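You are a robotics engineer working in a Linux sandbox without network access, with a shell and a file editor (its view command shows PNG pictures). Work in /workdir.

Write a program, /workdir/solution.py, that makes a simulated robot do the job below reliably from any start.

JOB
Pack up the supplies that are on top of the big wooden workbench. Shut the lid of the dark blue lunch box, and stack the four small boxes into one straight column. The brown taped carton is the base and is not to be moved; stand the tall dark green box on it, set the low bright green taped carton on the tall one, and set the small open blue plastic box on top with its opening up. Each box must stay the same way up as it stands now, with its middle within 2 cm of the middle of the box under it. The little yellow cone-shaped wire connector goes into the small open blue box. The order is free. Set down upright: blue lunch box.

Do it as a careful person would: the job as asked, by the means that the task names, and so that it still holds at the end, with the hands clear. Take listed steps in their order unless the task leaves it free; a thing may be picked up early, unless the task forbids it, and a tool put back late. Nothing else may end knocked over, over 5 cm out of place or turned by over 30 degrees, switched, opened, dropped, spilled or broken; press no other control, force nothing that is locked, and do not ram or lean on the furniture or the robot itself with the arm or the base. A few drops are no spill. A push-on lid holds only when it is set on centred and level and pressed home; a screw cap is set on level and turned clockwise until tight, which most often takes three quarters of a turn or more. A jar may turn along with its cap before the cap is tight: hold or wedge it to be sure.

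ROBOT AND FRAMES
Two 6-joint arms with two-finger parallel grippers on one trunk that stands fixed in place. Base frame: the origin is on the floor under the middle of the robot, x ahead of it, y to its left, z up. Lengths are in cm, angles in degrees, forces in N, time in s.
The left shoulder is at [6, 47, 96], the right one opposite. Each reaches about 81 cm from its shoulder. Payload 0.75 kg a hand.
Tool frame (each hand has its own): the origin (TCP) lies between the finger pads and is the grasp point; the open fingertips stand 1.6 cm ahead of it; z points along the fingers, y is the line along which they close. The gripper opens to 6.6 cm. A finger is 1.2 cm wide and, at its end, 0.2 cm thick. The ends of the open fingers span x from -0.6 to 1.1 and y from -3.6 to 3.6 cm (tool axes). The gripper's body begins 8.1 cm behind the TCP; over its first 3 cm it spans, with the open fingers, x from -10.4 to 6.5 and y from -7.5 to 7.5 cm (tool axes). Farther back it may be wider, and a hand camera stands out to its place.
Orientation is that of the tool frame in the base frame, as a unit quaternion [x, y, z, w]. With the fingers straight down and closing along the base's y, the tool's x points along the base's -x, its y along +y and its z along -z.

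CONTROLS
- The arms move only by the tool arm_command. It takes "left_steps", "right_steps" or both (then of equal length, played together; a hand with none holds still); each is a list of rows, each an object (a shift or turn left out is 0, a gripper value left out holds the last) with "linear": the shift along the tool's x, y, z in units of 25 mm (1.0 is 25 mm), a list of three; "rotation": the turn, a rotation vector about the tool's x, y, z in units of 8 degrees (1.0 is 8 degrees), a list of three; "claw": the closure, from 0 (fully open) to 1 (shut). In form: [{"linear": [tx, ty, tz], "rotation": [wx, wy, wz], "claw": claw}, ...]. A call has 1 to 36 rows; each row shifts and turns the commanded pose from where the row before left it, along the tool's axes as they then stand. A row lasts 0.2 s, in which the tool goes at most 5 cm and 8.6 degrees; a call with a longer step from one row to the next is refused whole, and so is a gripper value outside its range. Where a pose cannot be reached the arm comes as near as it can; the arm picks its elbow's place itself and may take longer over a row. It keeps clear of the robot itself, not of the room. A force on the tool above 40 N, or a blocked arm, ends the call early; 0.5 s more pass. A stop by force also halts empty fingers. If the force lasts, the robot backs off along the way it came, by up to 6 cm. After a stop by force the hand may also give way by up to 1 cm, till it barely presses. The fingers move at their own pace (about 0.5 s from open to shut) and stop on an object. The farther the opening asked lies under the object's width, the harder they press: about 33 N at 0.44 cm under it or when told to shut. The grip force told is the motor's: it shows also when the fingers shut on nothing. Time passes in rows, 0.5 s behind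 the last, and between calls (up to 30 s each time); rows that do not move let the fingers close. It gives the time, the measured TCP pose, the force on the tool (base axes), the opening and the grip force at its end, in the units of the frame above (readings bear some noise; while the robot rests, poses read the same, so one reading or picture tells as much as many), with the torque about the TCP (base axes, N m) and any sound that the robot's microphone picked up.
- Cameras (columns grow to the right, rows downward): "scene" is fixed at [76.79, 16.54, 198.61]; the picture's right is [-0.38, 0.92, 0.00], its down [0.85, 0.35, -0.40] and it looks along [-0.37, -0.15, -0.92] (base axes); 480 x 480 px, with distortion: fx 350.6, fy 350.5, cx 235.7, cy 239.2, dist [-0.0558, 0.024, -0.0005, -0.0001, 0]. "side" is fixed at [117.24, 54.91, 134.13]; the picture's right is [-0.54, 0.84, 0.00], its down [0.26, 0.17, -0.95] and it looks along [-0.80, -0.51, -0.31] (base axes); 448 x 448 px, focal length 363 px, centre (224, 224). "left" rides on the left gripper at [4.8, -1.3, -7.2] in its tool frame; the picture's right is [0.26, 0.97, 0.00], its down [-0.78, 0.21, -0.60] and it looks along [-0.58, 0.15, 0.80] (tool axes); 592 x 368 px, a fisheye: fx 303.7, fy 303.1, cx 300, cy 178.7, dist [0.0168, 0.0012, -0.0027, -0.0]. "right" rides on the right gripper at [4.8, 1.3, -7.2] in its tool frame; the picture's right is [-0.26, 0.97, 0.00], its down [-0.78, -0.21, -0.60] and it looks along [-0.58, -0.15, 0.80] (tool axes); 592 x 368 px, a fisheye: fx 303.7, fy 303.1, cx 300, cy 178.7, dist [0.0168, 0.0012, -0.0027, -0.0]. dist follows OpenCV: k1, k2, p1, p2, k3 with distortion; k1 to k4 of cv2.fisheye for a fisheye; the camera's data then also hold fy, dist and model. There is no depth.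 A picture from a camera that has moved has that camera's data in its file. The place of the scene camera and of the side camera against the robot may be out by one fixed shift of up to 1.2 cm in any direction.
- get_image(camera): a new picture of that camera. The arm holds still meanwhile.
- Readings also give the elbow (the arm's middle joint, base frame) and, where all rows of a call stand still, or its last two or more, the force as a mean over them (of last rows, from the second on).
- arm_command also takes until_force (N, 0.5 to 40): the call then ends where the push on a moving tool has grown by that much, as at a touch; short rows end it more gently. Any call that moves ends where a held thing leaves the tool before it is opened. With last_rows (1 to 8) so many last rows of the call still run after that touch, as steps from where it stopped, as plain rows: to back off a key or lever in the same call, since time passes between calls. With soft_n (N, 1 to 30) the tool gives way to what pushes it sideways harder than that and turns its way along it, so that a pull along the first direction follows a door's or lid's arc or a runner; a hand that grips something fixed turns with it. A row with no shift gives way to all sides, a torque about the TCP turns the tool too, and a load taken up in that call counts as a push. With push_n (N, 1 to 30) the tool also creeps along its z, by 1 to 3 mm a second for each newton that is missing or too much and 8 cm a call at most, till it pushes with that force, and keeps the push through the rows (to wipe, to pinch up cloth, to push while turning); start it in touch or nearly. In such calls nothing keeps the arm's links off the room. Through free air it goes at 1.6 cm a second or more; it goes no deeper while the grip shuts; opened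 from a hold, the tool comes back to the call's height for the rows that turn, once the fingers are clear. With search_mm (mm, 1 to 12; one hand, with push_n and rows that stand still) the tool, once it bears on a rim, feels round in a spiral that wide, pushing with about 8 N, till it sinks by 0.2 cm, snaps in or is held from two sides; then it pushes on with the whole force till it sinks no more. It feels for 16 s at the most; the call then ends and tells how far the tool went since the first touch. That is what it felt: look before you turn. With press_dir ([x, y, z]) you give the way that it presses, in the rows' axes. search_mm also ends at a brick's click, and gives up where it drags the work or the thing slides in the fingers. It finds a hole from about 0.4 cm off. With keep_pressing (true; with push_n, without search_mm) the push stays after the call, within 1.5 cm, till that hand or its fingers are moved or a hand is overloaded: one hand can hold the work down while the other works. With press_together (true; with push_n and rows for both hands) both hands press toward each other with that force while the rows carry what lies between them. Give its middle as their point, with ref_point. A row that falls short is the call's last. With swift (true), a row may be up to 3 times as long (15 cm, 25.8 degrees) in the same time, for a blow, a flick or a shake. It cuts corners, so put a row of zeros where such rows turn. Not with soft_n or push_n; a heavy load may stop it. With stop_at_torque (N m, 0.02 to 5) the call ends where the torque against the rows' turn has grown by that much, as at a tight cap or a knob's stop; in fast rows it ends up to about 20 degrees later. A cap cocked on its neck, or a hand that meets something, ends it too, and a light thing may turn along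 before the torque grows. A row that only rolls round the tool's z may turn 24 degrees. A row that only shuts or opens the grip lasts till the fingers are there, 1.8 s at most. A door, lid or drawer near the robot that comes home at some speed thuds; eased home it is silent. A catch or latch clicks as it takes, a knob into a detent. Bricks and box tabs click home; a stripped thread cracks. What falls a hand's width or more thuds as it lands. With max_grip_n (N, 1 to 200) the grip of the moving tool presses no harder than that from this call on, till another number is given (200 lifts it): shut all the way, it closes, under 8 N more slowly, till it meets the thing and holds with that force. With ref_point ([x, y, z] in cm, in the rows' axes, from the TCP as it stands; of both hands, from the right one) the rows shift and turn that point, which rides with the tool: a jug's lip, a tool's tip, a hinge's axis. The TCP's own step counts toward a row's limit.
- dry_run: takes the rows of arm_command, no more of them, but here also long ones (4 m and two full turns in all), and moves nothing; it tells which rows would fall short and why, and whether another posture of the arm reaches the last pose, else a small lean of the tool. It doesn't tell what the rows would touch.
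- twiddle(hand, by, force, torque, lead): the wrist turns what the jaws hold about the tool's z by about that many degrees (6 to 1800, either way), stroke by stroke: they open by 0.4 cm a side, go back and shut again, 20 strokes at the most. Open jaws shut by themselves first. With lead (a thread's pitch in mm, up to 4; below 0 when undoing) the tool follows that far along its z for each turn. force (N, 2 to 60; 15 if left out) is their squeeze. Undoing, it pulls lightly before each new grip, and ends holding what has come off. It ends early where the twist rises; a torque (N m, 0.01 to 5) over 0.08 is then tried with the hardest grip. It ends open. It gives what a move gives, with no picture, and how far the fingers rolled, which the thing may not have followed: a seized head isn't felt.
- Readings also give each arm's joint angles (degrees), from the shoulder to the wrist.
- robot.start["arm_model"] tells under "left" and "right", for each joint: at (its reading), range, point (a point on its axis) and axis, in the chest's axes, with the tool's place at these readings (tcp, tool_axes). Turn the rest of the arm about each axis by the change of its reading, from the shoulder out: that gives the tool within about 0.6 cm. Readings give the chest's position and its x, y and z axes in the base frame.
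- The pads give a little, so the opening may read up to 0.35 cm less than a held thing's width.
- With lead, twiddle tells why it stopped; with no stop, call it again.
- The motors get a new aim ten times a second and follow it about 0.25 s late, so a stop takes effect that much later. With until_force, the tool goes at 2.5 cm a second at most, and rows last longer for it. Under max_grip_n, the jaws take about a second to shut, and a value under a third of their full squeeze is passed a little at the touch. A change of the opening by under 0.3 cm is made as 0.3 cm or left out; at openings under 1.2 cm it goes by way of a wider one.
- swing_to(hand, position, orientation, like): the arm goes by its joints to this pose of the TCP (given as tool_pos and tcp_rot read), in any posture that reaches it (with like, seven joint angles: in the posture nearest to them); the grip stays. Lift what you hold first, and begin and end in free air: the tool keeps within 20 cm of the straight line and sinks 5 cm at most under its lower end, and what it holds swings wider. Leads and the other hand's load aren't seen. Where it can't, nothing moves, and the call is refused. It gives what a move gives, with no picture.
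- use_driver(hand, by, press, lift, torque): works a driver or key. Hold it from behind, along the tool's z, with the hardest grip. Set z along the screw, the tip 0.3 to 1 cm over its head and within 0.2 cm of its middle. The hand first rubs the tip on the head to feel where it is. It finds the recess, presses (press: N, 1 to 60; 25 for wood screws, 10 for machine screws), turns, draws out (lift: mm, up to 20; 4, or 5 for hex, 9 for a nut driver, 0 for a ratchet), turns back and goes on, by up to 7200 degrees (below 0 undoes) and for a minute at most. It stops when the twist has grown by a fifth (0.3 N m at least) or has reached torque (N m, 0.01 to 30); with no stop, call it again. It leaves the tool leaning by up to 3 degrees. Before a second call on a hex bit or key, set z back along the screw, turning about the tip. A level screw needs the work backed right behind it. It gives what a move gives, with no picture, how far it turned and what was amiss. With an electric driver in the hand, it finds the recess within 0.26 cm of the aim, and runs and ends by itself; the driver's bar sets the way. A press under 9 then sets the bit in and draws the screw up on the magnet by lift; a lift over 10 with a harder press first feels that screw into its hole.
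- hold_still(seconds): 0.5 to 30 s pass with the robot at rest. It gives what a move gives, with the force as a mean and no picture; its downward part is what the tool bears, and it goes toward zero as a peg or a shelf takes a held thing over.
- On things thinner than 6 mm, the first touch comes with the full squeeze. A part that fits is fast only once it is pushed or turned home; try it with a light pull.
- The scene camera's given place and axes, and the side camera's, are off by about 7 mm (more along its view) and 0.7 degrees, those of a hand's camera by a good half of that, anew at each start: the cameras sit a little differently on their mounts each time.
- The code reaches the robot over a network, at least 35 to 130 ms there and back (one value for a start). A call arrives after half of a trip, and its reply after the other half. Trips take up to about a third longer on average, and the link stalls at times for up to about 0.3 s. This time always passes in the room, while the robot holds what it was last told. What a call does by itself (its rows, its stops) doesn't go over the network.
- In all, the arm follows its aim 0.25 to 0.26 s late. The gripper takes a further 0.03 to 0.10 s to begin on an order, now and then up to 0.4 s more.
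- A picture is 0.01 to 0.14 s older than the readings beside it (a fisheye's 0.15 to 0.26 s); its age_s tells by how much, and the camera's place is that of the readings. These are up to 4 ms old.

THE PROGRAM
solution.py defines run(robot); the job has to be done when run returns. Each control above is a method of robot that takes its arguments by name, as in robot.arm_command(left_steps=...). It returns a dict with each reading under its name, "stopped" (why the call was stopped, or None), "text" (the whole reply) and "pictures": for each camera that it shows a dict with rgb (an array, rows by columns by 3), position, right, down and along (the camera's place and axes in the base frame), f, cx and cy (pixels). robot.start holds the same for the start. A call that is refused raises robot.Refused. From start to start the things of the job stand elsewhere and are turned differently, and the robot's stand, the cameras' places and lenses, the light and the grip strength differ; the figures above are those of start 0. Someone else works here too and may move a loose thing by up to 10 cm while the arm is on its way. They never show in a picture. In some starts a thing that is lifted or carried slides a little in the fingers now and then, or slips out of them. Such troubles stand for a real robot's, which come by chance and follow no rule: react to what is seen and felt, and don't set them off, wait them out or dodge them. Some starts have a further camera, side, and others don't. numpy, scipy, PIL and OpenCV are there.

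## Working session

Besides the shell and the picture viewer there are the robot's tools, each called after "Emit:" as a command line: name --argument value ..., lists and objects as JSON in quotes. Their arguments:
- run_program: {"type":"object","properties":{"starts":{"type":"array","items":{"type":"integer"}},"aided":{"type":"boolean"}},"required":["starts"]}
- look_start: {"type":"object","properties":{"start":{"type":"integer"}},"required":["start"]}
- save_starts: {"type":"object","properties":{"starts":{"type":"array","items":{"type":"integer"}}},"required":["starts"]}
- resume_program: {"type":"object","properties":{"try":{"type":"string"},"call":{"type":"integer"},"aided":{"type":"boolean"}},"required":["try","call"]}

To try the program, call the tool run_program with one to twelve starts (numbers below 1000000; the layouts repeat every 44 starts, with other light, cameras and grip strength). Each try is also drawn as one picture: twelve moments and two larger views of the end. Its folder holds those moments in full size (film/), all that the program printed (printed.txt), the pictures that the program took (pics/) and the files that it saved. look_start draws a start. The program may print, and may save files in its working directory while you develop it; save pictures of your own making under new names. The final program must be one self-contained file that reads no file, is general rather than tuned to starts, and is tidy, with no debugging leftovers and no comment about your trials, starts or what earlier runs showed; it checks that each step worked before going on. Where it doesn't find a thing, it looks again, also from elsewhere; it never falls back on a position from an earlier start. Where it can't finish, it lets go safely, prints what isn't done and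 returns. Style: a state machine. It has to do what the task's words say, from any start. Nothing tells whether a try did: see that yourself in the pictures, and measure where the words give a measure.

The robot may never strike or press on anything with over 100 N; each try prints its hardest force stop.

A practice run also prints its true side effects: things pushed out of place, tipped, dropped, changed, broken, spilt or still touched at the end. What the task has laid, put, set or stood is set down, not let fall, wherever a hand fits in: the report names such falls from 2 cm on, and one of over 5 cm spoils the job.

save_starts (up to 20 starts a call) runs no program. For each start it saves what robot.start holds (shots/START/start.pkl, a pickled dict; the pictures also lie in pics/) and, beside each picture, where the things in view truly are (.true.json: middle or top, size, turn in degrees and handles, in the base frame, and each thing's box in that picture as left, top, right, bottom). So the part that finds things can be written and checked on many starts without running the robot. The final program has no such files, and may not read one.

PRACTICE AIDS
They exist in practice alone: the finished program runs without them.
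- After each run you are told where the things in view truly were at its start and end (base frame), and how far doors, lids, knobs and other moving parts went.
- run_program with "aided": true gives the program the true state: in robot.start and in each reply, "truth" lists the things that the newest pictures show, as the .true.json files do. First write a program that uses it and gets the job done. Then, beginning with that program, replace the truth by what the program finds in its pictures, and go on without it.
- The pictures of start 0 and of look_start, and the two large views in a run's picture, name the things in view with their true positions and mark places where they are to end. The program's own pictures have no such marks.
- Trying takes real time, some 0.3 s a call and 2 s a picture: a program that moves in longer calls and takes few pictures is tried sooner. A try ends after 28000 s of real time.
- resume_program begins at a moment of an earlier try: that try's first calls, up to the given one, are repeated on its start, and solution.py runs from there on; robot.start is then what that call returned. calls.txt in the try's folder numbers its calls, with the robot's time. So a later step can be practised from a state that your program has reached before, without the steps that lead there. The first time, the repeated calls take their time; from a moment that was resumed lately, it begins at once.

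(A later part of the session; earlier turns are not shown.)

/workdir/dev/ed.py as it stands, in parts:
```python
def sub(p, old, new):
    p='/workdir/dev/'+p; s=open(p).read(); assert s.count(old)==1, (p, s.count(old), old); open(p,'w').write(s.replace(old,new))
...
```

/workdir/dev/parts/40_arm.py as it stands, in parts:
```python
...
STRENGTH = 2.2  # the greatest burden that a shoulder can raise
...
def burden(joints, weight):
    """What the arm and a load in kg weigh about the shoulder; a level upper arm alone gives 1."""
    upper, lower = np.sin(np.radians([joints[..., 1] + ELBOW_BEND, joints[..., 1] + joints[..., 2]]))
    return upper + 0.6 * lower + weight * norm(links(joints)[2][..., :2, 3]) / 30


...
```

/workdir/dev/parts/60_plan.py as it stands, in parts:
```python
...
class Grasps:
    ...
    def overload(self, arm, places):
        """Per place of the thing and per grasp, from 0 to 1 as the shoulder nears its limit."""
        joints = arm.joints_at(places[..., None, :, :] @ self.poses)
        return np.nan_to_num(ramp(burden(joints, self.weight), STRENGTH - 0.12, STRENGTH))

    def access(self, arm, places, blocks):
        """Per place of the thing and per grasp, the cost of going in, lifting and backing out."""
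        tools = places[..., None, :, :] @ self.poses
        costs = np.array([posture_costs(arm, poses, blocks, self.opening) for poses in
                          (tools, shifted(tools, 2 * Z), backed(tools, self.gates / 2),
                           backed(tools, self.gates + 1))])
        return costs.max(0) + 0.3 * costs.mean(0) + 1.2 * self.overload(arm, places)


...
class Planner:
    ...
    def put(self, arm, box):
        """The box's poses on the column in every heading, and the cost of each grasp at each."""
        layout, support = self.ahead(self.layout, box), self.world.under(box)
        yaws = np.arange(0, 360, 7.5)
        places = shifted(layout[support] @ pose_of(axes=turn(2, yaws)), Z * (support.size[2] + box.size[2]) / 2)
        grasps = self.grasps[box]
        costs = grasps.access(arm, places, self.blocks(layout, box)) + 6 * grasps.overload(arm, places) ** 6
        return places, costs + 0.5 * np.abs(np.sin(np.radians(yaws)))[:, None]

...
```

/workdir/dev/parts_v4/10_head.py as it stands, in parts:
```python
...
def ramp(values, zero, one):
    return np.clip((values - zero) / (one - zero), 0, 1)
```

```bash
cd /workdir/dev; cat parts/15_paint.py | cut -c1-200; cat parts/20_shapes.py parts/30_view.py
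```

```text
class Paint(IntEnum):
    BLUE = 0
    NAVY = 1
    GREEN = 2
    DARK = 3
    YELLOW = 4
    BROWN = 5
    TAPE = 6
    GREEN_SIDE = 7
    BROWN_SIDE = 8
    GLOSSY_DARK = 9
    GLOSSY_BLUE = 10
    FINGER = 11


# ------------------------------------------------------------------------------------ shapes

@dataclass
class Edge:
    """A straight edge, where two faces meet or where two paints meet on one face."""
    middle: np.ndarray
    half: np.ndarray
    faces: tuple
    paint: Paint
    inward: np.ndarray
    radius: float = 0.0
    crease_shift: np.ndarray = 0.0


class Shape:
    """What a camera sees of a thing: small coloured patches of its surface, and its edges."""

    def __init__(self, size):
        self.size = np.array(size, float)
        self.points, self.normals = np.zeros((0, 3)), np.zeros((0, 3))
        self.areas, self.paints = np.zeros(0), np.zeros(0, int)
        self.edges = []

    def add_patches(self, points, normals, area, paints):
        count = len(points)
        self.points = np.r_[self.points, points]
        self.normals = np.r_[self.normals, np.broadcast_to(normals, (count, 3))]
        self.areas = np.r_[self.areas, np.broadcast_to(area, count)]
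        self.paints = np.r_[self.paints, np.broadcast_to(paints, count)]

    def add_block(self, size, paint_at, spacing, pose=np.eye(4)):
        """The six faces of a block; paint_at(points, normal) tells their colours."""
        size = np.array(size, float)
        for axis, side in itertools.product(range(3), (-1, 1)):
            ranges = [cells(length, spacing) for length in size]
            ranges[axis] = [side * size[axis] / 2]
            points, normal = grid(*ranges), side * np.eye(3)[axis]
            self.add_patches(carry(pose, points), pose[:3, :3] @ normal,
                             size.prod() / size[axis] / len(points), paint_at(points, normal))

    def add_prism(self, ring, height, paint, spacing, pose, taper=1.0):
        """A solid on a convex ring of floor points; its top is the ring shrunk to `taper`."""
        low, high = carry(pose, ring), carry(pose, ring * taper + Z * height)
        axis, foot, head = pose[:3, 2], low.mean(0), high.mean(0)
        sides = np.cross(np.roll(low, -1, 0) - low, high - low)
        normals = sides / norm(sides)[:, None]
        for i, j in zip(range(-1, len(ring) - 1), range(len(ring))):
            length = norm(low[j] - low[i])
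            for near, far, normal in (((low[i], low[j]), (high[i], high[j]), normals[i]),
                                      ((low[i], low[j]), (foot, foot), -axis),
                                      ((high[i], high[j]), (head, head), axis)):
                depth = norm(np.cross(far[0] - near[0], near[1] - near[0])) / norm(near[1] - near[0])
                u, v = grid(cells(1, spacing / length) + 0.5, cells(1, spacing / depth) + 0.5).T[..., None]
                points = (1 - v) * (near[0] + u * (near[1] - near[0])) + v * (far[0] + u * (far[1] - far[0]))
                widths = (1 - v[:, 0]) * norm(near[1] - near[0]) + v[:, 0] * norm(far[1] - far[0])
                self.add_patches(points, normal, widths * depth / len(points), paint)
            for a, b, other, radius in ((low[i], low[j], -axis, 0), (high[i], high[j], axis, 0),
                                        (low[j], high[j], normals[j], 1e-6)):
                self.edges.append(Edge((a + b) / 2, (b - a) / 2, (normals[i], other), paint,
                                       -normals[i] - other, radius))

    def add_outline(self, paint, corner=0.0, wall=0.0):
        """The twelve edges; upright ones may be rounded, and an open top has walls."""
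        for axis, a, b in itertools.product(range(3), (-1, 1), (-1, 1)):
            along, first, second = np.roll(np.eye(3), -axis, 0) * [[1], [a], [b]]
            outward = first + second
            self.edges.append(Edge(outward * self.size / 2, along * (self.size / 2 - corner),
                                   (first, second), paint, -outward, corner * (axis == 2),
                                   -wall * (outward - Z) * (outward[2] > 0)))


def plain_box(size, paint, corner, wall=0.0):
    shape = Shape(size)
    shape.add_block(size, lambda points, normal: paint, 0.7)
    shape.add_outline(paint, corner, wall)
    return shape


def taped_carton(size, paint, labelled, tape_width, tape_drop):
    """Tape runs along the top and down both ends; either long side may bear the label."""
    length, _, height = size

    def paint_at(points, normal):
        taped = (np.abs(points[:, 1]) < tape_width / 2) & (points[:, 2] > height / 2 - tape_drop)
        return np.where(taped, Paint.TAPE, labelled if normal[1] else paint)

    shape = Shape(size)
    shape.add_block(size, paint_at, 0.55)
    shape.add_outline(paint)
    for side in (-1, 1):
        across = side * Y * tape_width / 2
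        shape.edges.append(Edge(across + Z * height / 2, X * length / 2, (Z,), paint, side * Y))
        for end in (-X, X):
            middle = end * length / 2 + across + Z * (height - tape_drop) / 2
            shape.edges.append(Edge(middle, Z * tape_drop / 2, (end,), paint, side * Y))
        middle = side * X * length / 2 + Z * (height / 2 - tape_drop)
        shape.edges.append(Edge(middle, Y * tape_width / 2, (side * X,), paint, -Z))
    return shape


def rounded(length, width, radius, steps):
    """The ring of floor points of a rectangle with round corners, anticlockwise."""
    return np.array([turn(2, 90 * corner + angle) @ X * radius
                     + np.sign(turn(2, 90 * corner + 45) @ X) * [length / 2 - radius, width / 2 - radius, 0]
                     for corner in range(4) for angle in cells(90, 90 / steps) + 45])


def winged_cone(lying_towards=None):
    """The connector, on its wide end or on its side with its tip towards a heading."""
    shape, frame = Shape((2.4, 1.5, 2.4)), np.eye(4)
    if lying_towards is not None:
        frame = pose_of(-0.6 * Z, turn(2, lying_towards) @ turn(1, 98) @ turn(2, 90))
    shape.add_prism(rounded(1.5, 1.5, 0.75, 3), 2.4, Paint.YELLOW, 0.2, frame @ pose_of(-1.2 * Z), 0.55)
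    for side in (-1, 1):
        shape.add_block((0.52, 0.2, 1.0), lambda points, normal: Paint.YELLOW, 0.2,
                        frame @ pose_of((side * 0.94, 0, -0.45)))
    return shape


def fingertips(opening):
    """The outline of the fingers' ends as the hand's own camera sees it, in the tool frame."""
    shape = Shape((2.6, opening, 2.8))
    for side in (-1, 1):
        corners = (np.array([(1.39, 1.31, -1.2), (0.81, 0.16, 1.6), (0.81, 0, 1.6), (-0.17, 0, 1.6),
                             (-1.18, 0.28, -1.2)]) + Y * opening / 2) * [1, side, 1]
        shape.add_patches(corners.mean(0)[None], X - Z, 1.0, Paint.FINGER)
        for a, b in corners[[(0, 1), (2, 3), (3, 4)], :]:
            shape.edges.append(Edge((a + b) / 2, (b - a) / 2, (X - Z,), Paint.FINGER,
                                    corners.mean(0) - (a + b) / 2))
    return shape


LUNCH_BOX_SIZE = np.array([13.9, 21.1, 4.3])
LID_THICKNESS = 2.4
HINGE = np.array([-7.1, 0.0, 2.25])


def lid_pose(angle):
    """The lid's frame in the lunch box's: its origin is the middle of the lid's underside."""
    return pose_of(HINGE, turn(1, -angle)) @ pose_of(-HINGE * X)


def lunch_box(angle):
    shape = Shape(LUNCH_BOX_SIZE)
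    ring = rounded(*LUNCH_BOX_SIZE[:2], 2.2, 2)
    shape.add_prism(ring, LUNCH_BOX_SIZE[2], Paint.NAVY, 1.2, pose_of(LUNCH_BOX_SIZE * Z / 2, turn(0, 180)), 0.9)
    shape.add_prism(ring, LID_THICKNESS, Paint.NAVY, 1.2, lid_pose(angle), 0.92)
    return shape

# ------------------------------------------------------------------------------------ seeing

WOOD_TINT = np.array([0.12, -0.25])


def camera_pose(picture):
    axes = Rotation.from_matrix(np.transpose([picture[key] for key in ("right", "down", "along")]))
    return pose_of(picture["position"], axes.as_matrix())


class View:
    """One picture, with its camera and how well each pixel matches each paint."""

    def __init__(self, picture, camera=None):
        self.camera, self.pose = camera, camera_pose(picture)
        self.focal = np.array([picture["f"], picture.get("fy", picture["f"])])
        self.centre = np.array([picture["cx"], picture["cy"]])
        self.fisheye = picture.get("model") == "fisheye"
        self.distortion = np.array(picture.get("dist", np.zeros(5)), float)
        self.rgb = np.asarray(picture["rgb"], np.float32)
        self.opponent = cv2.GaussianBlur(self.rgb, (0, 0), 0.6) @ np.float32(
            [[0.33, 2.0, 0.0], [0.34, -2.0, 1.3], [0.33, 0.0, -1.3]])
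        self.matches = self.match_paints()
        self.open = np.ones(self.rgb.shape[:2], np.float32)

    def match_paints(self):
        """Colours are taken as log ratios, with the bare wood in the picture as the reference."""
        logs = np.log(cv2.GaussianBlur(self.rgb, (0, 0), 1.0 if self.fisheye else 0.6) + 4)
        red, blue, light = logs[..., 0] - logs[..., 1], logs[..., 2] - logs[..., 1], logs[..., 1]
        tint, level = WOOD_TINT, 5.0
        for reach in (0.09, 0.05, 0.04):
            wood = (np.abs(red - tint[0]) < reach) & (np.abs(blue - tint[1]) < reach + 0.02)
            wood &= light > 4.6
            if wood.mean() > 0.03:
                tint, level = np.median([red[wood], blue[wood]], axis=1), np.median(light[wood])
        red, blue, light = red + WOOD_TINT[0] - tint[0], blue + WOOD_TINT[1] - tint[1], light - level
        grey = ramp(np.hypot(red - 0.03, blue + 0.04), 0.15, 0.09)
        match = np.zeros((len(Paint),) + red.shape, np.float32)
        match[Paint.BLUE] = (ramp(red, -0.08, -0.2) * ramp(blue, -0.02, 0.1)
                             * ramp(red + 0.8 * blue, 0.04, -0.04))
        match[Paint.NAVY] = (ramp(blue, 0.08, 0.2) * ramp(red, 0.0, -0.05)
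                             * ramp(red + 0.8 * blue, -0.04, 0.04))
        match[Paint.GREEN] = ramp(red, 0.0, -0.14) * ramp(blue, -0.1, -0.18)
        match[Paint.DARK] = (ramp(light, -0.15, -0.45) * ramp(red, 0.03, -0.06) * ramp(red, -0.3, -0.2)
                             * ramp(blue, 0.12, 0.04) * ramp(blue, -0.26, -0.18))
        match[Paint.YELLOW] = ramp(blue, -0.48, -0.62) * ramp(red, 0.32, 0.24) * ramp(red, -0.05, 0.03)
        match[Paint.BROWN] = (ramp(red, 0.12, 0.18) * ramp(red, 0.36, 0.3)
                              * ramp(blue, -0.2, -0.28) * ramp(blue, -0.56, -0.46))
        match[Paint.TAPE] = np.maximum(
            ramp(blue - red * 0.5, -0.42, -0.52) * ramp(red, 0.02, 0.1) * ramp(red, 0.32, 0.26),
            0.5 * ramp(light, 0.15, 0.3))
        match[Paint.GREEN_SIDE] = np.maximum(match[Paint.GREEN], 0.7 * grey)
        match[Paint.BROWN_SIDE] = np.maximum(match[Paint.BROWN], 0.7 * grey)
        cool = ramp(red, 0.02, -0.03) * ramp(red, -0.22, -0.15) * ramp(np.abs(blue + 0.04), 0.14, 0.08)
        match[Paint.GLOSSY_DARK] = np.max([match[Paint.DARK], 0.8 * cool * ramp(light, 0.6, -0.1), 0.55 * grey,
                                           0.55 * ramp(light, -0.3, -0.55) * ramp(blue, 0.12, 0.04)], axis=0)
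        glare = ramp(light, -0.3, -0.05) * ramp(blue, -0.07, -0.02) * ramp(red, 0.01, -0.03) * ramp(red, -0.3, -0.2)
        match[Paint.GLOSSY_BLUE] = np.maximum(match[Paint.BLUE], glare * (0.65 + 0.3 * ramp(blue - red, 0.04, 0.16)))
        match[Paint.FINGER] = ramp(self.opponent[..., 0], 95, 70)
        return match

    def pixels(self, points):
        """Where points given in the camera's frame show."""
        k = self.distortion
        if self.fisheye:
            radius = norm(points[..., :2])[..., None] + 1e-9
            angle = np.arctan2(radius, points[..., 2:])
            square = angle * angle
            bent = angle * (1 + square * (k[0] + square * (k[1] + square * (k[2] + square * k[3]))))
            flat = points[..., :2] * np.where(angle < 1.6, bent, angle) / radius
        else:
            flat = points[..., :2] / np.maximum(points[..., 2:], 1e-3)
            square = (flat * flat).sum(-1, keepdims=True)
            skew = k[[3, 2]] * square + 2 * flat * (flat @ k[[3, 2]])[..., None]
            flat = flat * (1 + square * (k[0] + square * (k[1] + square * k[4]))) + skew
        return flat * self.focal + self.centre

    @staticmethod
    def sample(image, pixels):
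        """The image's values at rows of pixels; zero outside it."""
        pixels = np.clip(pixels, -9, 9999).astype(np.float32)
        return cv2.remap(image, pixels[..., 0], pixels[..., 1], cv2.INTER_LINEAR)

    def cover(self, shape, relative, chosen):
        """Per pose of the shape in the camera's frame: the area of its patches that matches
        their paint, and the area of them that shows at all (both in pixels)."""
        points = carry(relative, shape.points[chosen])
        normals = shape.normals[chosen] @ np.swapaxes(relative[..., :3, :3], -1, -2)
        facing = np.maximum(-(normals * points).sum(-1), 0) / norm(points) ** 3
        pixels = self.pixels(points)
        areas = facing * shape.areas[chosen] * self.focal.prod() * self.sample(self.open, pixels)
        matching = np.zeros(len(relative))
        for paint in np.unique(shape.paints[chosen]):
            mine = shape.paints[chosen] == paint
            matching += (self.sample(self.matches[paint], pixels[:, mine]) * areas[:, mine]).sum(-1)
        return matching, areas.sum(-1)


def hidden_behind(eye, points, blocks, balls):
    """Which points are hidden from the eye by blocks (pose, size) or balls (x, y, z, radius)."""
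    hidden = np.zeros(len(points), bool)
    for pose, size in blocks:
        origin = carry(inverse(pose), eye[None])
        rays = carry(inverse(pose), points) - origin + 1e-9
        ends = (np.multiply.outer([-0.5, 0.5], size)[:, None] - origin) / rays
        enter, leave = ends.min(0).max(-1), ends.max(0).min(-1)
        hidden |= (enter < leave) & (leave > 0) & (enter < 0.995)
    if len(balls):
        rays, middles = points - eye, balls[:, :3] - eye
        nearest = np.clip(rays @ middles.T / norm(rays)[:, None] ** 2, 0, 1)
        hidden |= (norm(nearest[..., None] * rays[:, None] - middles) < balls[:, 3]).any(-1)
    return hidden


class Fit:
    """The pose of a shape that best explains a view.

    Both the shape and the camera may be off from where they are thought to be. `doubt` holds the
    standard deviations of the shape's shift and turn along its own axes; `camera_doubt` is the
    square root of the covariance of the camera's shift and turn about `pivot`.
    """

    def __init__(self, view, shape, guess, doubt, camera_doubt=np.zeros((6, 0)), pivot=np.zeros(3),
                 blocks=(), balls=()):
        self.view, self.shape, self.guess, self.pivot = view, shape, guess, pivot
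        self.camera_guess, self.blocks, self.balls = view.pose, blocks, balls
        own_doubt = np.kron(np.eye(2), guess[:3, :3]) * doubt
        self.doubt = block_diag(own_doubt[:, np.array(doubt) > 0], camera_doubt)
        self.state = np.zeros(self.doubt.shape[1])
        self.covariance = np.eye(len(self.state))
        self.area = self.fill = self.shown = self.outline = self.edges = 0.0

    def poses(self, states):
        """The shape's and the camera's poses for states counted in standard deviations."""
        values = states @ self.doubt.T
        return (twist(values[..., :6], self.guess[:3, 3]) @ self.guess,
                twist(values[..., 6:], self.pivot) @ self.camera_guess)

    def relative(self, states):
        pose, camera = self.poses(states)
        return inverse(camera) @ pose

    @property
    def pose(self):
        return self.poses(self.state)[0]

    @property
    def camera(self):
        return self.poses(self.state)[1]

    def unhidden(self, points):
        pose, camera = self.poses(self.state)
        return ~hidden_behind(camera[:3, 3], carry(pose, points), self.blocks, self.balls)

    def patches_in_sight(self, most):
        eye = inverse(self.relative(self.state))[:3, 3]
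        rays = eye - self.shape.points
        facing = (rays * self.shape.normals).sum(-1) > -0.15 * norm(rays)
        chosen = np.flatnonzero(facing & self.unhidden(self.shape.points))
        return np.sort(RANDOM.permutation(chosen)[:most])

    def search(self, rounds=12, tries=300, bar=0.5):
        """Random search for the pose whose patches cover the most colour that matches above a bar."""
        spread = np.eye(len(self.state)) * 1.3
        for step in range(rounds):
            chosen = self.patches_in_sight(400 if step < rounds - 3 else 1000)
            if len(chosen) < 10:
                break
            states = self.state + RANDOM.normal(size=(tries * (1 if step else 4), len(spread))) @ spread
            matching, area = self.view.cover(self.shape, self.relative(states), chosen)
            score = (matching - bar * area) / (area.max() + 1) - 0.001 * (states ** 2).sum(-1)
            best = states[np.argsort(score)[-tries // 10:]]
            offsets = best - self.state
            spread = np.linalg.cholesky(0.7 * offsets.T @ offsets / len(best) * (0.6 if step else 0.4)
                                        + 0.35 * spread.T @ spread).T
            self.state = best[-tries // 20:].mean(0)
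        return self.judge()

    def judge(self):
        """fill: how much of what shows has the right colour; shown: how much of the shape shows."""
        relative = self.relative(self.state)
        points = carry(relative, self.shape.points)
        facing = np.maximum(-(self.shape.normals @ relative[:3, :3].T * points).sum(-1), 0)
        whole = (facing / norm(points) ** 3 * self.shape.areas).sum() * self.view.focal.prod()
        chosen = self.patches_in_sight(None)
        self.area = self.fill = self.shown = 0.0
        if len(chosen):
            matching, area = self.view.cover(self.shape, relative[None], chosen)
            self.area, self.fill, self.shown = area[0], matching[0] / (area[0] + 1), area[0] / (whole + 1)
        return self

    def edge_samples(self):
        """Points on the edges in sight, their directions, a point on the painted side of each,
        the paint, and whether it is a crease between two faces in sight."""
        eye = inverse(self.relative(self.state))[:3, 3]
        rows = []
        for index, edge in enumerate(self.shape.edges):
            middle, along = edge.middle, edge.half / norm(edge.half)
            ray = (eye - middle) / norm(eye - middle)
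            seen = [ray @ face for face in edge.faces]
            crease = len(seen) == 2 and min(seen) > 0.04
            if max(seen) < 0.04 or (crease and edge.radius):
                continue
            if crease:
                middle = middle + edge.crease_shift
            elif edge.radius:
                aside = np.cross(along, ray) / norm(np.cross(along, ray))
                middle = middle + edge.radius * (edge.inward - aside * np.sign(aside @ edge.inward))
            count = int(np.clip(norm(edge.half) * self.view.focal[0] / norm(eye - middle) / 1.5, 3, 30))
            for point in middle + np.outer(cells(1.85, 1.85 / count), edge.half):
                rows.append((point, along, edge.inward, edge.paint, crease, index))
        if not rows:
            return None
        columns = [np.array(column) for column in zip(*rows)]
        pixels = self.view.pixels(carry(self.relative(self.state), columns[0]))
        keep = self.unhidden(columns[0]) & (self.view.sample(self.view.open, pixels[None])[0] > 0.99)
        return [column[keep] for column in columns] if keep.sum() > 8 else None

    def find_edges(self, samples, reach):
        """Across each sample: the outward normal, where the picture's edge lies, and its weight."""
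        points, along, inside, paints, creases = samples[:5]
        view, relative = self.view, self.relative(self.state)
        here, ahead, within = (view.pixels(carry(relative, points + step * 0.05))
                               for step in (0, along, inside))
        tangent = (ahead - here) / (norm(ahead - here)[:, None] + 1e-9)
        normal = tangent[:, ::-1] * [1, -1]
        normal *= np.where(((within - here) * normal).sum(-1) > 0, -1, 1)[:, None]
        offsets = np.arange(-reach, reach + 0.1, 0.5)
        line = here[:, None] + offsets[:, None] * normal[:, None]
        normals, tangents = normal[:, None], tangent[:, None]
        step = sum(view.sample(view.opponent, line + normals + side * tangents)
                   - view.sample(view.opponent, line - normals + side * tangents)
                   for side in (-1.5, 0, 1.5)) / 3
        strength = norm(step)
        painted = np.zeros_like(strength)
        for paint in np.unique(paints):
            mine = paints == paint
            inner, outer = (view.sample(view.matches[paint], (line + side * normals)[mine])
                            for side in (-2, 2.5))
            painted[mine] = np.where(creases[mine, None], (inner + outer) / 3, inner * (1 - 0.6 * outer))
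        clear = np.minimum(*(view.sample(view.open, line + side * normals) for side in (-2, 2))) > 0.99
        peak = (strength >= np.roll(strength, 1, 1)) & (strength >= np.roll(strength, -1, 1))
        worth = strength / (strength + 12) * ramp(strength, 3, 7) * (0.1 + painted) * peak * clear
        worth[:, [0, -1]] = 0
        best = np.clip((worth * np.exp(-(offsets / reach) ** 2)).argmax(1), 1, len(offsets) - 2)
        before, top, after = (strength[np.arange(len(best)), best + i] for i in (-1, 0, 1))
        fine = np.clip(0.25 * (after - before) / (2 * top - before - after + 1e-6), -0.5, 0.5)
        found = here + (offsets[best] + fine)[:, None] * normal
        return normal, found, worth[np.arange(len(best)), best]

    def polish(self, reaches=(8, 6, 4, 3, 2, 2)):
        """Gauss-Newton steps that lay the shape's edges on the picture's."""
        size = len(self.state)
        for reach in reaches:
            samples = self.edge_samples()
            if samples is None:
                self.outline = self.edges = 0.0
                break
            normal, found, worth = self.find_edges(samples, reach)
            for _ in range(3):
                states = self.state + np.r_[np.zeros((1, size)), 0.01 * np.eye(size)]
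                misses = ((self.view.pixels(carry(self.relative(states), samples[0])) - found)
                          * normal).sum(-1)
                slopes, miss = (misses[1:] - misses[0]) / 0.01, misses[0]
                weights = worth / (1 + (miss / (0.3 * reach)) ** 2) ** 2
                self.covariance = np.linalg.inv((slopes * weights) @ slopes.T + np.eye(size))
                self.state = self.state - self.covariance @ (slopes @ (weights * miss) + self.state)
            met, outer = (np.abs(miss) < 1.2) & (worth > 0.12), ~samples[4]
            self.outline, self.edges = met[outer].sum() / max(outer.sum(), 1), met.mean()
            self.marks = found, worth, miss, samples
        return self.judge()

    def sketch(self):
        """A quick fit, for things that show small."""
        return max((copy.copy(self).search(8, 120, bar).polish((3, 2, 2)) for bar in (0.5, 0.7)), key=Fit.merit)

    def solve(self):
        """The best fit from the guess, from searches, and from random steps off the best so far."""
        best = copy.copy(self).polish((10, 10, 8, 6, 4, 3, 2, 2))
        for attempt in range(24):
            fit, reach = copy.copy(self), (8, 14, 18)[attempt % 3]
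            if attempt < 6:
                fit.search(bar=(0.5, 0.85)[attempt % 2])
            else:
                fit.state = best.state * RANDOM.uniform(0.5, 1) + RANDOM.normal(size=len(fit.state)) * 0.7
            best = max(best, fit.polish((reach, reach, 8, 6, 4, 3, 2, 2)), key=Fit.merit)
            if best.edges > 0.9 - 0.01 * attempt and best.fill > 0.6:
                break
        return best

    def merit(self):
        return self.edges * (1 + self.fill) - 0.005 * self.state @ self.state
```

```bash
cd /workdir/dev; cat c3.py; cat c10.py; cat ed.py; ls ../runs
```

```text
from vis import *
np.set_printoptions(linewidth=200,suppress=True,precision=2)
NAMES={'base':'box of cabinet screws','tall_box':'screw box','low_box':'box of brads','open_box':'wall box','connector':'wire connector'}
def mkworld(s):
    class R: start=pickle.load(open(f'/workdir/shots/{s}/start.pkl','rb'))
    w=World(R); T=truth(s)
    for k,n in NAMES.items(): getattr(w,k).pose=tp(T[n])
    pv=T['lunch box lid']['pivot']; w.lunch_box.pose=pose_of((pv[0]+7.1,pv[1],92.15))
    for a in w.arms: a.joints=a.aim=a.home.copy()
    w.front=min(t.corners()[:,0].min() for t in w.standing())-.5
    return w
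def desc(t):
    g=t.grasp; P=g.poses; q=t.arm.joints_at(t.start@P); s='%s%s p%2.0f u%.1f q%.0f'%(t.thing.name.split()[0][0].upper(),t.arm.side[0],np.degrees(np.arcsin(-P[2,2])),-P[0,3],q[2])
    if t.place is not None: s+='>%.0f'%t.arm.joints_at(t.place@P)[2]+('' if t.support else '@%s%+.0f'%(t.place[:2,3].round().astype(int),heading(t.place[:3,0])))
    return s
def simulate(w):
    out=[]
    try:
        for k in range(10):
            if len(w.column)==4: break
            p=Planner(w); t=p.next_transfer()
            if t.thing is w.connector:
                d,c=p.drop(t.arm,p.layout); out.append(desc(t)[:6]+' tip%.1f c%.1f'%(carry(d.poses,FINGERTIP[None])[0,2]+3.2,t.cost)); w.stowed=True
            elif t.press is not None:
                g=t.grasp.poses; out.append('PULL press%.1f yaw%.0f c%.1f '%(t.press,heading(g[:3,2]),t.cost)+desc(t)); d=(t.place-t.start)[:3,3]
                t.thing.pose=t.place if t.press else shifted(t.start,d*.6)@pose_of(axes=turn(2,-30*np.sign(d@t.start[:3,1])))
            else: out.append(desc(t)+(' c%.1f'%t.cost if t.support else '')); t.thing.pose=t.place
    except Trouble as e: out.append('!!! '+str(e))
    if not w.stowed: out.append('NOT STOWED')
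    return ' | '.join(out)
if __name__=='__main__':
  for s in (range(int(sys.argv[1]),int(sys.argv[2])) if len(sys.argv)==3 else map(int,sys.argv[1].split(','))):
    w=mkworld(s); t0=time.time(); lc=min(lid_arc(w,a)[1] for a in w.arms); w.set_lid(0)
    print('%2d'%s,'L%.1f'%lc,simulate(w),'%.0fs'%(time.time()-t0),flush=True)
from c3 import *
def disturb(w,thing,rng):
    for k in range(200):
        a=rng.uniform(0,6.283); d=rng.uniform(6,10); P=shifted(thing.pose,d*np.array([np.cos(a),np.sin(a),0]))@pose_of(axes=turn(2,rng.uniform(-15,15)))
        c=thing.corners(P)
        if c[:,0].min()>w.front and c[:,0].max()<74+w.dx and gaps(carry_balls(P,thing.balls()),w.blocks(thing))>1: thing.pose=P; return True
def sim(s,seed,victim):
    rng=np.random.default_rng(seed*100+s); w=mkworld(s); w.set_lid(0); off=np.r_[rng.normal(size=2)*1.3,0]; w.dx=off[0]; w.front+=off[0]
    for t in w.standing(): t.pose=shifted(t.pose,off)
    for a in w.arms: a.error[6:]=off+np.r_[rng.normal(size=2)*.5,0]
    victim=getattr(w,victim) if victim!='-' else None; out=[]; n=0
    try:
        for k in range(14):
            if len(w.column)==4: break
            p=Planner(w); t=p.next_transfer()
            if t.thing is victim:
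                victim=None
                if disturb(w,t.thing,rng): out.append('MOVED %s'%t.thing.middle[:2].round()); w.whim+=.6; continue
            if t.thing is w.connector: out.append(desc(t)[:6]+' c%.1f'%t.cost); w.stowed=True; w.whim=0
            elif t.press is not None:
                out.append('PULL press%.1f c%.1f'%(t.press,t.cost)); d=(t.place-t.start)[:3,3]; tip=(t.start@t.grasp.poses)[:3,3]
                P=shifted(t.start,d*rng.uniform(.55,.9))@pose_of(axes=turn(2,-rng.uniform(5,35)*np.sign(d@t.start[:3,1])))
                while gaps(carry_balls(P,t.thing.balls()),w.blocks(t.thing))<0: P=shifted(P,d*.05)
                t.thing.pose=P
            else:
                out.append(desc(t)[:2]+(' c%.1f'%t.cost if t.support else '@%s'%t.place[:2,3].round())); t.thing.pose=t.place
                if t.support: w.whim=0
        else: out.append('!!! LOOP')
    except Trouble as e: out.append('!!! '+str(e))
    if not w.stowed: out.append('!!! NOT STOWED')
    return ' | '.join(out)
if __name__=='__main__':
  for s in (range(*map(int,sys.argv[1].split(':'))) if ':' in sys.argv[1] else map(int,sys.argv[1].split(','))):
    for v in sys.argv[3].split(','):
        t0=time.time(); print('%2d'%s,v[:3],sim(s,int(sys.argv[2]),v),'%.0fs'%(time.time()-t0),flush=True)
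def sub(p, old, new):
    p='/workdir/dev/'+p; s=open(p).read(); assert s.count(old)==1, (p, s.count(old), old); open(p,'w').write(s.replace(old,new))
def cut(p, a, b, new):
    p='/workdir/dev/'+p; s=open(p).read(); i=s.index(a); j=s.index(b,i+1) if b else len(s); open(p,'w').write(s[:i]+new+s[j:])
004_start0
005_start10
006_start10
007_start10
007_start18
007_start27
007_start3
008_start38
009_start38
010_start38
011_start27
012_start0
013_start25
014_start25
014_start7
015_start0
015_start7
016_start0
017_start0
017_start26
017_start28
017_start7
018_start5
019_start5
020_start5
021_start5
022_start5
023_start20
023_start36
023_start41
023_start5
024_start41
025_start41
026_start41
027_start41
028_start41
029_start11
029_start19
029_start29
029_start4
029_start49
029_start85
030_start49
031_start1
031_start11
031_start12
031_start13
031_start2
031_start6
031_start8
031_start9
032_start12
```

```bash
cd /workdir/dev; cp -r parts parts_v5; python3 - <<'E'
from ed import *
sub('parts/60_plan.py','ramp(burden(joints, self.weight), STRENGTH - 0.12, STRENGTH))','ramp(burden(joints, self.weight), STRENGTH - 0.07, STRENGTH + 0.01))')
sub('parts/60_plan.py','+ 1.2 * self.overload(arm, places)','+ self.overload(arm, places)')
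sub('parts/60_plan.py','6 * grasps.overload(arm, places) ** 6','5 * grasps.overload(arm, places) ** 4')
E
cat vis.py | head -20; (python3 c3.py 0 22 > /tmp/a.txt &  python3 c3.py 22 44 > /tmp/b.txt; wait); cat /tmp/a.txt /tmp/b.txt | cut -c1-260
```

```text
import sys,glob,pickle,json,time
exec(''.join(open(f).read() for f in sorted(glob.glob('/workdir/dev/parts/[1-8]*.py'))))
from cam import truth,tile,pose,fk
SHAPES={'screw box':plain_box((8.5,6,15),Paint.GLOSSY_DARK,.2),'wall box':plain_box((9.5,5.7,7),Paint.GLOSSY_BLUE,.25,.27),
 'box of brads':taped_carton((9,5,4),Paint.GREEN,Paint.GREEN_SIDE,2.45,1.83),'box of cabinet screws':taped_carton((11,7,6),Paint.BROWN,Paint.BROWN_SIDE,2.42,2.75)}
def tp(t): return pose_of(t['centre'],turn(2,t['yaw']))
def drawfit(im,f,sc=1,off=(0,0),col=(255,0,255)):
    rel=f.relative(f.state); eye=inverse(rel)[:3,3]
    for e in f.shape.edges:
        m,h=e.middle,e.half
        if max((eye-m)@a for a in e.faces)>0:
            uv=f.view.pixels(carry(rel,m+np.linspace(-1,1,9)[:,None]*h))
            if np.abs(uv).max()<3000: cv2.polylines(im,[(((uv-off+.5)*sc-.5)*8).astype(np.int32)],False,col,1,cv2.LINE_AA,3)
def crop(f,size=300,text=''):
    uv=f.view.pixels(carry(f.relative(f.state),f.shape.points)); H,W=f.view.rgb.shape[:2]; uv=np.clip(uv,0,[W,H])
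    lo,hi=uv.min(0),uv.max(0); h=int((hi-lo).max()*.62+5); c=((lo+hi)/2).astype(int)
    im=cv2.copyMakeBorder(f.view.rgb.astype(np.uint8),400,400,400,400,0)[c[1]-h+400:c[1]+h+400,c[0]-h+400:c[0]+h+400]
    im=cv2.resize(im,(size,size),interpolation=cv2.INTER_CUBIC); drawfit(im,f,size/(2*h),c-h)
    cv2.putText(im,text,(3,14),0,0.45,(255,255,255),3);cv2.putText(im,text,(3,14),0,0.45,(200,0,0),1); return im
def finger_mask(view,tool,w):
 0 L0.1 Wl p70 tip1.7 c4.9 | Tr p12 u1.1 q115>68 c0.2 | Bl p32 u0.0 q57>63@[50  0]+0 | Br p28 u3.6 q71>51 c3.6 | Ol p24 u0.0 q116>92@[47  9]-90 | Or p12 u3.9 q70>57 c1.4 8s
 1 L0.1 Tr p12 u0.0 q58>79 c1.3 | Bl p28 u2.4 q120>61 c3.0 | Wl p40 tip1.7 c5.1 | Ol p24 u1.3 q120>63 c0.3 14s
 2 L0.1 Ol p40 u0.0 q94>123@[48 42]-45 | Wl p70 tip1.7 c4.3 | Tr p16 u0.0 q90>64 c0.4 | Bl p32 u0.0 q81>61 c1.6 | Ol p24 u1.3 q131>62 c0.1 22s
 3 L0.1 Wl p90 tip1.7 c4.0 | Tr p12 u0.0 q81>71 c0.0 | Bl p28 u2.4 q79>44 c4.0 | Ol p12 u3.9 q126>57 c1.4 1s
 4 L0.1 Wl p40 tip3.2 c9.7 | Tr p16 u1.1 q66>98 c0.5 | Bl p32 u0.0 q60>64@[51  6]+15 | Br p28 u0.0 q54>78 c1.4 | Ol p28 u0.0 q94>65@[51  6]+15 | Or p24 u1.3 q60>75 c0.1 22s
 5 L0.3 Ol p40 u0.0 q90>99@[57 45]+45 | Wl p70 tip1.7 c4.5 | PULL press2.8 yaw-60 c6.9 Bl p30 u2.0 q54>63@[69 16]+0 | PULL press0.0 yaw-22 c1.8 Bl p55 u3.7 q50>63@[69 23]+0 | Tr p12 u3.4 q68>63 c3.5 | Bl p32 u0.0 q71>59 c1.9 | Ol p24 u1.3 q106>62 c0.1 44s
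 6 L0.2 Wl p70 tip1.7 c4.6 | Tr p20 u0.0 q125>73 c0.0 | Br p28 u1.2 q48>56 c2.1 | Ol p28 u0.0 q111>78@[47  0]-90 | Or p24 u1.3 q82>61 c0.4 7s
 7 L0.1 Wl p70 tip1.7 c4.6 | Tr p12 u0.0 q93>67 c0.1 | Bl p28 u3.6 q112>46 c4.6 | Ol p12 u3.9 q130>53 c1.8 1s
 8 L0.1 Wl p40 tip2.2 c7.2 | Tr p16 u0.0 q106>67 c0.3 | Bl p28 u1.2 q92>57 c1.9 | Ol p12 u1.3 q111>62 c0.5 16s
 9 L0.1 Ol p24 u0.0 q98>122@[53 39]-45 | Wl p70 tip1.7 c4.2 | Tr p12 u2.2 q90>64 c1.7 | Bl p28 u3.6 q107>43 c5.4 | Ol p12 u3.9 q129>50 c2.1 12s
10 L0.3 Ol p40 u0.0 q83>97@[62 45]-30 | Wl p90 tip1.7 c4.9 | Tr p12 u3.4 q94>64 c2.5 | Bl p28 u3.6 q94>47 c4.4 | Ol p12 u3.9 q115>54 c1.6 6s
11 L0.3 Wl p90 tip1.7 c3.7 | Tr p12 u1.1 q88>56@[56 -6]-15 | Tl p12 u1.1 q51>66 c2.1 | Bl p32 u2.4 q93>62 c3.2 | Ol p24 u1.3 q124>63 c0.3 11s
12 L0.3 Wl p80 tip2.2 c6.0 | Tr p12 u2.2 q58>65 c2.5 | Bl p28 u3.6 q106>46 c4.7 | Ol p12 u3.9 q119>53 c1.8 1s
13 L0.1 Wl p90 tip1.7 c4.3 | Tr p12 u2.2 q79>64 c1.5 | Bl p32 u2.4 q88>53 c4.2 | Ol p12 u1.3 q119>59 c0.6 3s
14 L0.1 Wl p70 tip1.7 c4.6 | Tr p12 u2.2 q79>66 c0.7 | Bl p32 u0.0 q100>88@[46  6]-90 | Br p28 u3.6 q74>46 c4.2 | Ol p28 u0.0 q121>89@[46  6]-90 | Or p12 u3.9 q80>53 c1.8 7s
15 L0.2 Wl p40 tip1.7 c4.5 | Tr p28 u0.0 q86>67 c0.0 | Bl p32 u0.0 q66>89@[46  6]-90 | Br p28 u1.2 q69>59 c1.4 | Ol p40 u0.0 q127>65@[46 -3]-90 | Or p16 u1.3 q90>59 c0.5 11s
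16 L0.2 Wl p40 tip1.7 c4.7 | Tr p12 u2.2 q119>66 c0.8 | Bl p28 u1.2 q54>56@[56  6]+15 | Br p28 u3.6 q56>42 c5.2 | Ol p24 u1.3 q127>57@[56  6]+15 | Or p12 u3.9 q64>50 c2.2 4s
17 L0.2 Tr p12 u0.0 q99>65 c0.1 | Bl p60 u2.4 q82>59@[49  3]-90 | Wl p70 tip1.7 c4.9 | Br p28 u1.2 q67>52 c2.1 | Ol p24 u0.0 q114>62@[52  0]+0 | Or p12 u2.6 q71>62 c0.7 13s
18 L0.1 Wl p80 tip1.7 c4.3 | Tl p12 u0.0 q74>65 c0.1 | Bl p80 u2.4 q53>104@[49 42]-45 | Bl p28 u0.0 q128>57 c1.7 | Ol p16 u1.3 q130>62 c0.4 4s
19 L0.2 Wl p60 tip3.2 c10.2 | Tr p12 u1.1 q116>66 c0.2 | Br p28 u3.6 q40>54 c5.5 | Ol p28 u0.0 q90>74@[48  0]-90 | Or p12 u3.9 q86>59 c1.2 19s
20 L0.1 Wl p70 tip1.7 c5.3 | Bl p60 u1.2 q47>86@[57 24]+0 | Tr p12 u0.0 q69>67 c0.1 | Bl p28 u0.0 q106>58 c1.8 | Ol p16 u1.3 q121>62 c0.3 16s
21 L0.2 Wl p50 tip1.7 c9.6 | Tr p20 u0.0 q83>75 c0.0 | Br p28 u1.2 q57>59 c1.5 | Ol p24 u0.0 q113>61@[52  0]+0 | Or p16 u1.3 q66>60 c0.4 17s
22 L0.2 Wl p40 tip2.2 c5.9 | Tr p12 u2.2 q69>66 c1.5 | Bl p32 u0.0 q90>59@[54 12]+30 | Br p28 u3.6 q50>47 c4.5 | Ol p24 u0.0 q108>69@[54  9]+15 | Or p12 u3.9 q55>54 c1.8 5s
23 L0.2 Ol p40 u0.0 q64>65@[51 18]+45 | Wl p90 tip2.2 c4.9 | Tr p12 u1.1 q113>66 c0.5 | Br p28 u3.6 q35>48 c7.1 | Or p12 u3.9 q54>55 c1.8 17s
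24 L0.2 Wl p90 tip1.7 c3.6 | Tr p24 u0.0 q80>66 c0.0 | Bl p28 u3.6 q108>68 c7.2 | Ol p32 u0.0 q133>61 c0.8 27s
25 L0.2 Wl p70 tip1.7 c4.3 | Tr p12 u1.1 q64>66 c0.9 | Bl p32 u0.0 q108>62 c1.7 | Ol p32 u1.3 q138>58 c1.0 1s
26 L0.1 Wl p80 tip1.7 c4.3 | Tr p12 u2.2 q76>67 c1.1 | Bl p28 u3.6 q85>39 c6.6 | Ol p12 u3.9 q124>48 c2.7 1s
27 L0.1 Tr p12 u0.0 q102>86 c0.0 | Bl p28 u0.0 q98>58 c1.9 | Wl p40 tip1.7 c4.6 | Ol p20 u1.3 q136>61 c1.0 2s
28 L0.1 Wl p90 tip1.7 c3.5 | Bl p60 u-2.4 q41>74@[54 18]+0 | Tr p12 u0.0 q108>67 c0.2 | Bl p28 u0.0 q102>58 c1.7 | Ol p20 u1.3 q129>62 c0.4 19s
29 L0.2 Wl p70 tip1.7 c4.3 | Bl p70 u-3.6 q53>88@[51 30]+0 | Tr p12 u1.1 q55>67@[51  0]+0 | Tl p12 u0.0 q65>80 c0.2 | Bl p32 u0.0 q124>61 c1.3 | Ol p36 u1.3 q134>64 c0.9 24s
30 L0.2 Wl p90 tip1.7 c3.5 | Tr p20 u1.1 q66>69@[50  0]+90 | Tl p12 u1.1 q73>67 c0.3 | Bl p28 u3.6 q113>50 c3.7 | Ol p50 u0.0 q124>73@[48  6]-90 | Ol p12 u3.9 q95>56 c1.4 7s
31 L0.2 Wl p70 tip1.7 c4.2 | Tr p12 u0.0 q112>62 c0.1 | Bl p32 u0.0 q70>62@[52  6]+15 | Br p28 u1.2 q56>59 c1.9 | Ol p28 u0.0 q120>73@[52  9]+15 | Or p16 u2.6 q54>63 c0.7 8s
32 L0.2 Wl p80 tip1.7 c4.3 | Tr p16 u0.0 q90>61 c0.3 | Bl p36 u0.0 q112>66@[50  6]+15 | Br p28 u0.0 q58>61 c1.6 | Ol p28 u0.0 q114>68@[50  6]+15 | Or p24 u1.3 q64>62 c0.2 9s
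33 L0.1 Tr p12 u0.0 q89>65 c0.4 | Bl p28 u3.6 q98>43 c5.3 | Wl p40 tip1.7 c4.9 | Ol p12 u3.9 q133>51 c2.1 3s
34 L0.2 Wl p90 tip1.7 c4.3 | Tr p16 u1.1 q85>64@[52  0]+90 | Tl p12 u2.2 q68>66 c1.4 | Bl p28 u3.6 q108>41 c5.5 | Ol p12 u3.9 q129>49 c2.4 2s
35 L0.2 Ol p50 u0.0 q74>70@[49 18]+45 | Tr p12 u0.0 q79>68 c0.3 | Br p28 u1.2 q58>50 c2.2 | Wl p50 tip1.7 c5.5 | Or p12 u2.6 q54>61 c1.0 20s
36 L0.1 Wl p90 tip2.2 c4.8 | PULL press0.0 yaw-30 c2.4 Bl p40 u3.3 q85>95@[60 16]+0 | Tr p12 u0.0 q72>67 c0.4 | Bl p28 u1.2 q95>49 c3.1 | Ol p12 u2.6 q121>60 c0.8 15s
37 L0.2 Wl p70 tip4.2 c11.7 | Tr p12 u1.1 q84>65 c0.7 | Bl p32 u1.2 q76>50@[57  6]+15 | Br p28 u3.6 q52>46 c4.5 | Ol p24 u1.3 q97>54@[57  6]+15 | Or p12 u3.9 q61>53 c1.8 8s
38 L0.2 Wl p90 tip2.2 c6.2 | Tl p12 u1.1 q51>61 c1.7 | Bl p28 u0.0 q105>60 c1.6 | Ol p24 u1.3 q106>62 c0.3 1s
39 L0.2 Wl p70 tip1.7 c4.3 | Tr p12 u0.0 q86>87 c0.0 | Bl p28 u1.2 q53>59@[50  3]+15 | Br p32 u0.0 q66>59 c1.2 | Ol p32 u0.0 q126>66@[50  6]+15 | Or p24 u1.3 q64>64 c0.1 11s
40 L0.2 Wl p90 tip1.7 c3.9 | Tr p24 u0.0 q75>64 c0.0 | Bl p32 u1.2 q69>52@[55  0]+0 | Br p28 u1.2 q55>50 c2.0 | Ol p24 u0.0 q115>57@[55  6]+15 | Or p12 u2.6 q61>61 c0.8 6s
41 L0.3 Tr p12 u1.1 q53>53@[57  0]+0 | Ol p28 u0.0 q115>116@[57 39]+15 | Wl p40 tip1.7 c5.0 | PULL press0.0 yaw-22 c5.3 Bl p65 u4.0 q44>58@[68 24]+0 | PULL press0.0 yaw0 c1.9 Bl p65 u3.9 q54>47@[71 27]-30 | Ol p28 u0.0 q116>104@[57 45]+45 | Tl p12 u1.1 q53>82 
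42 L0.2 Wl p60 tip1.7 c4.9 | Tr p12 u1.1 q68>68@[50  0]+0 | Tl p12 u0.0 q66>67 c0.3 | Bl p28 u1.2 q111>54 c1.9 | Ol p20 u2.6 q136>58 c1.1 4s
43 L0.1 Wl p90 tip1.7 c4.2 | Tr p12 u1.1 q53>72 c2.0 | Bl p28 u1.2 q88>54 c2.0 | Ol p12 u1.3 q124>59 c0.6 2s
```

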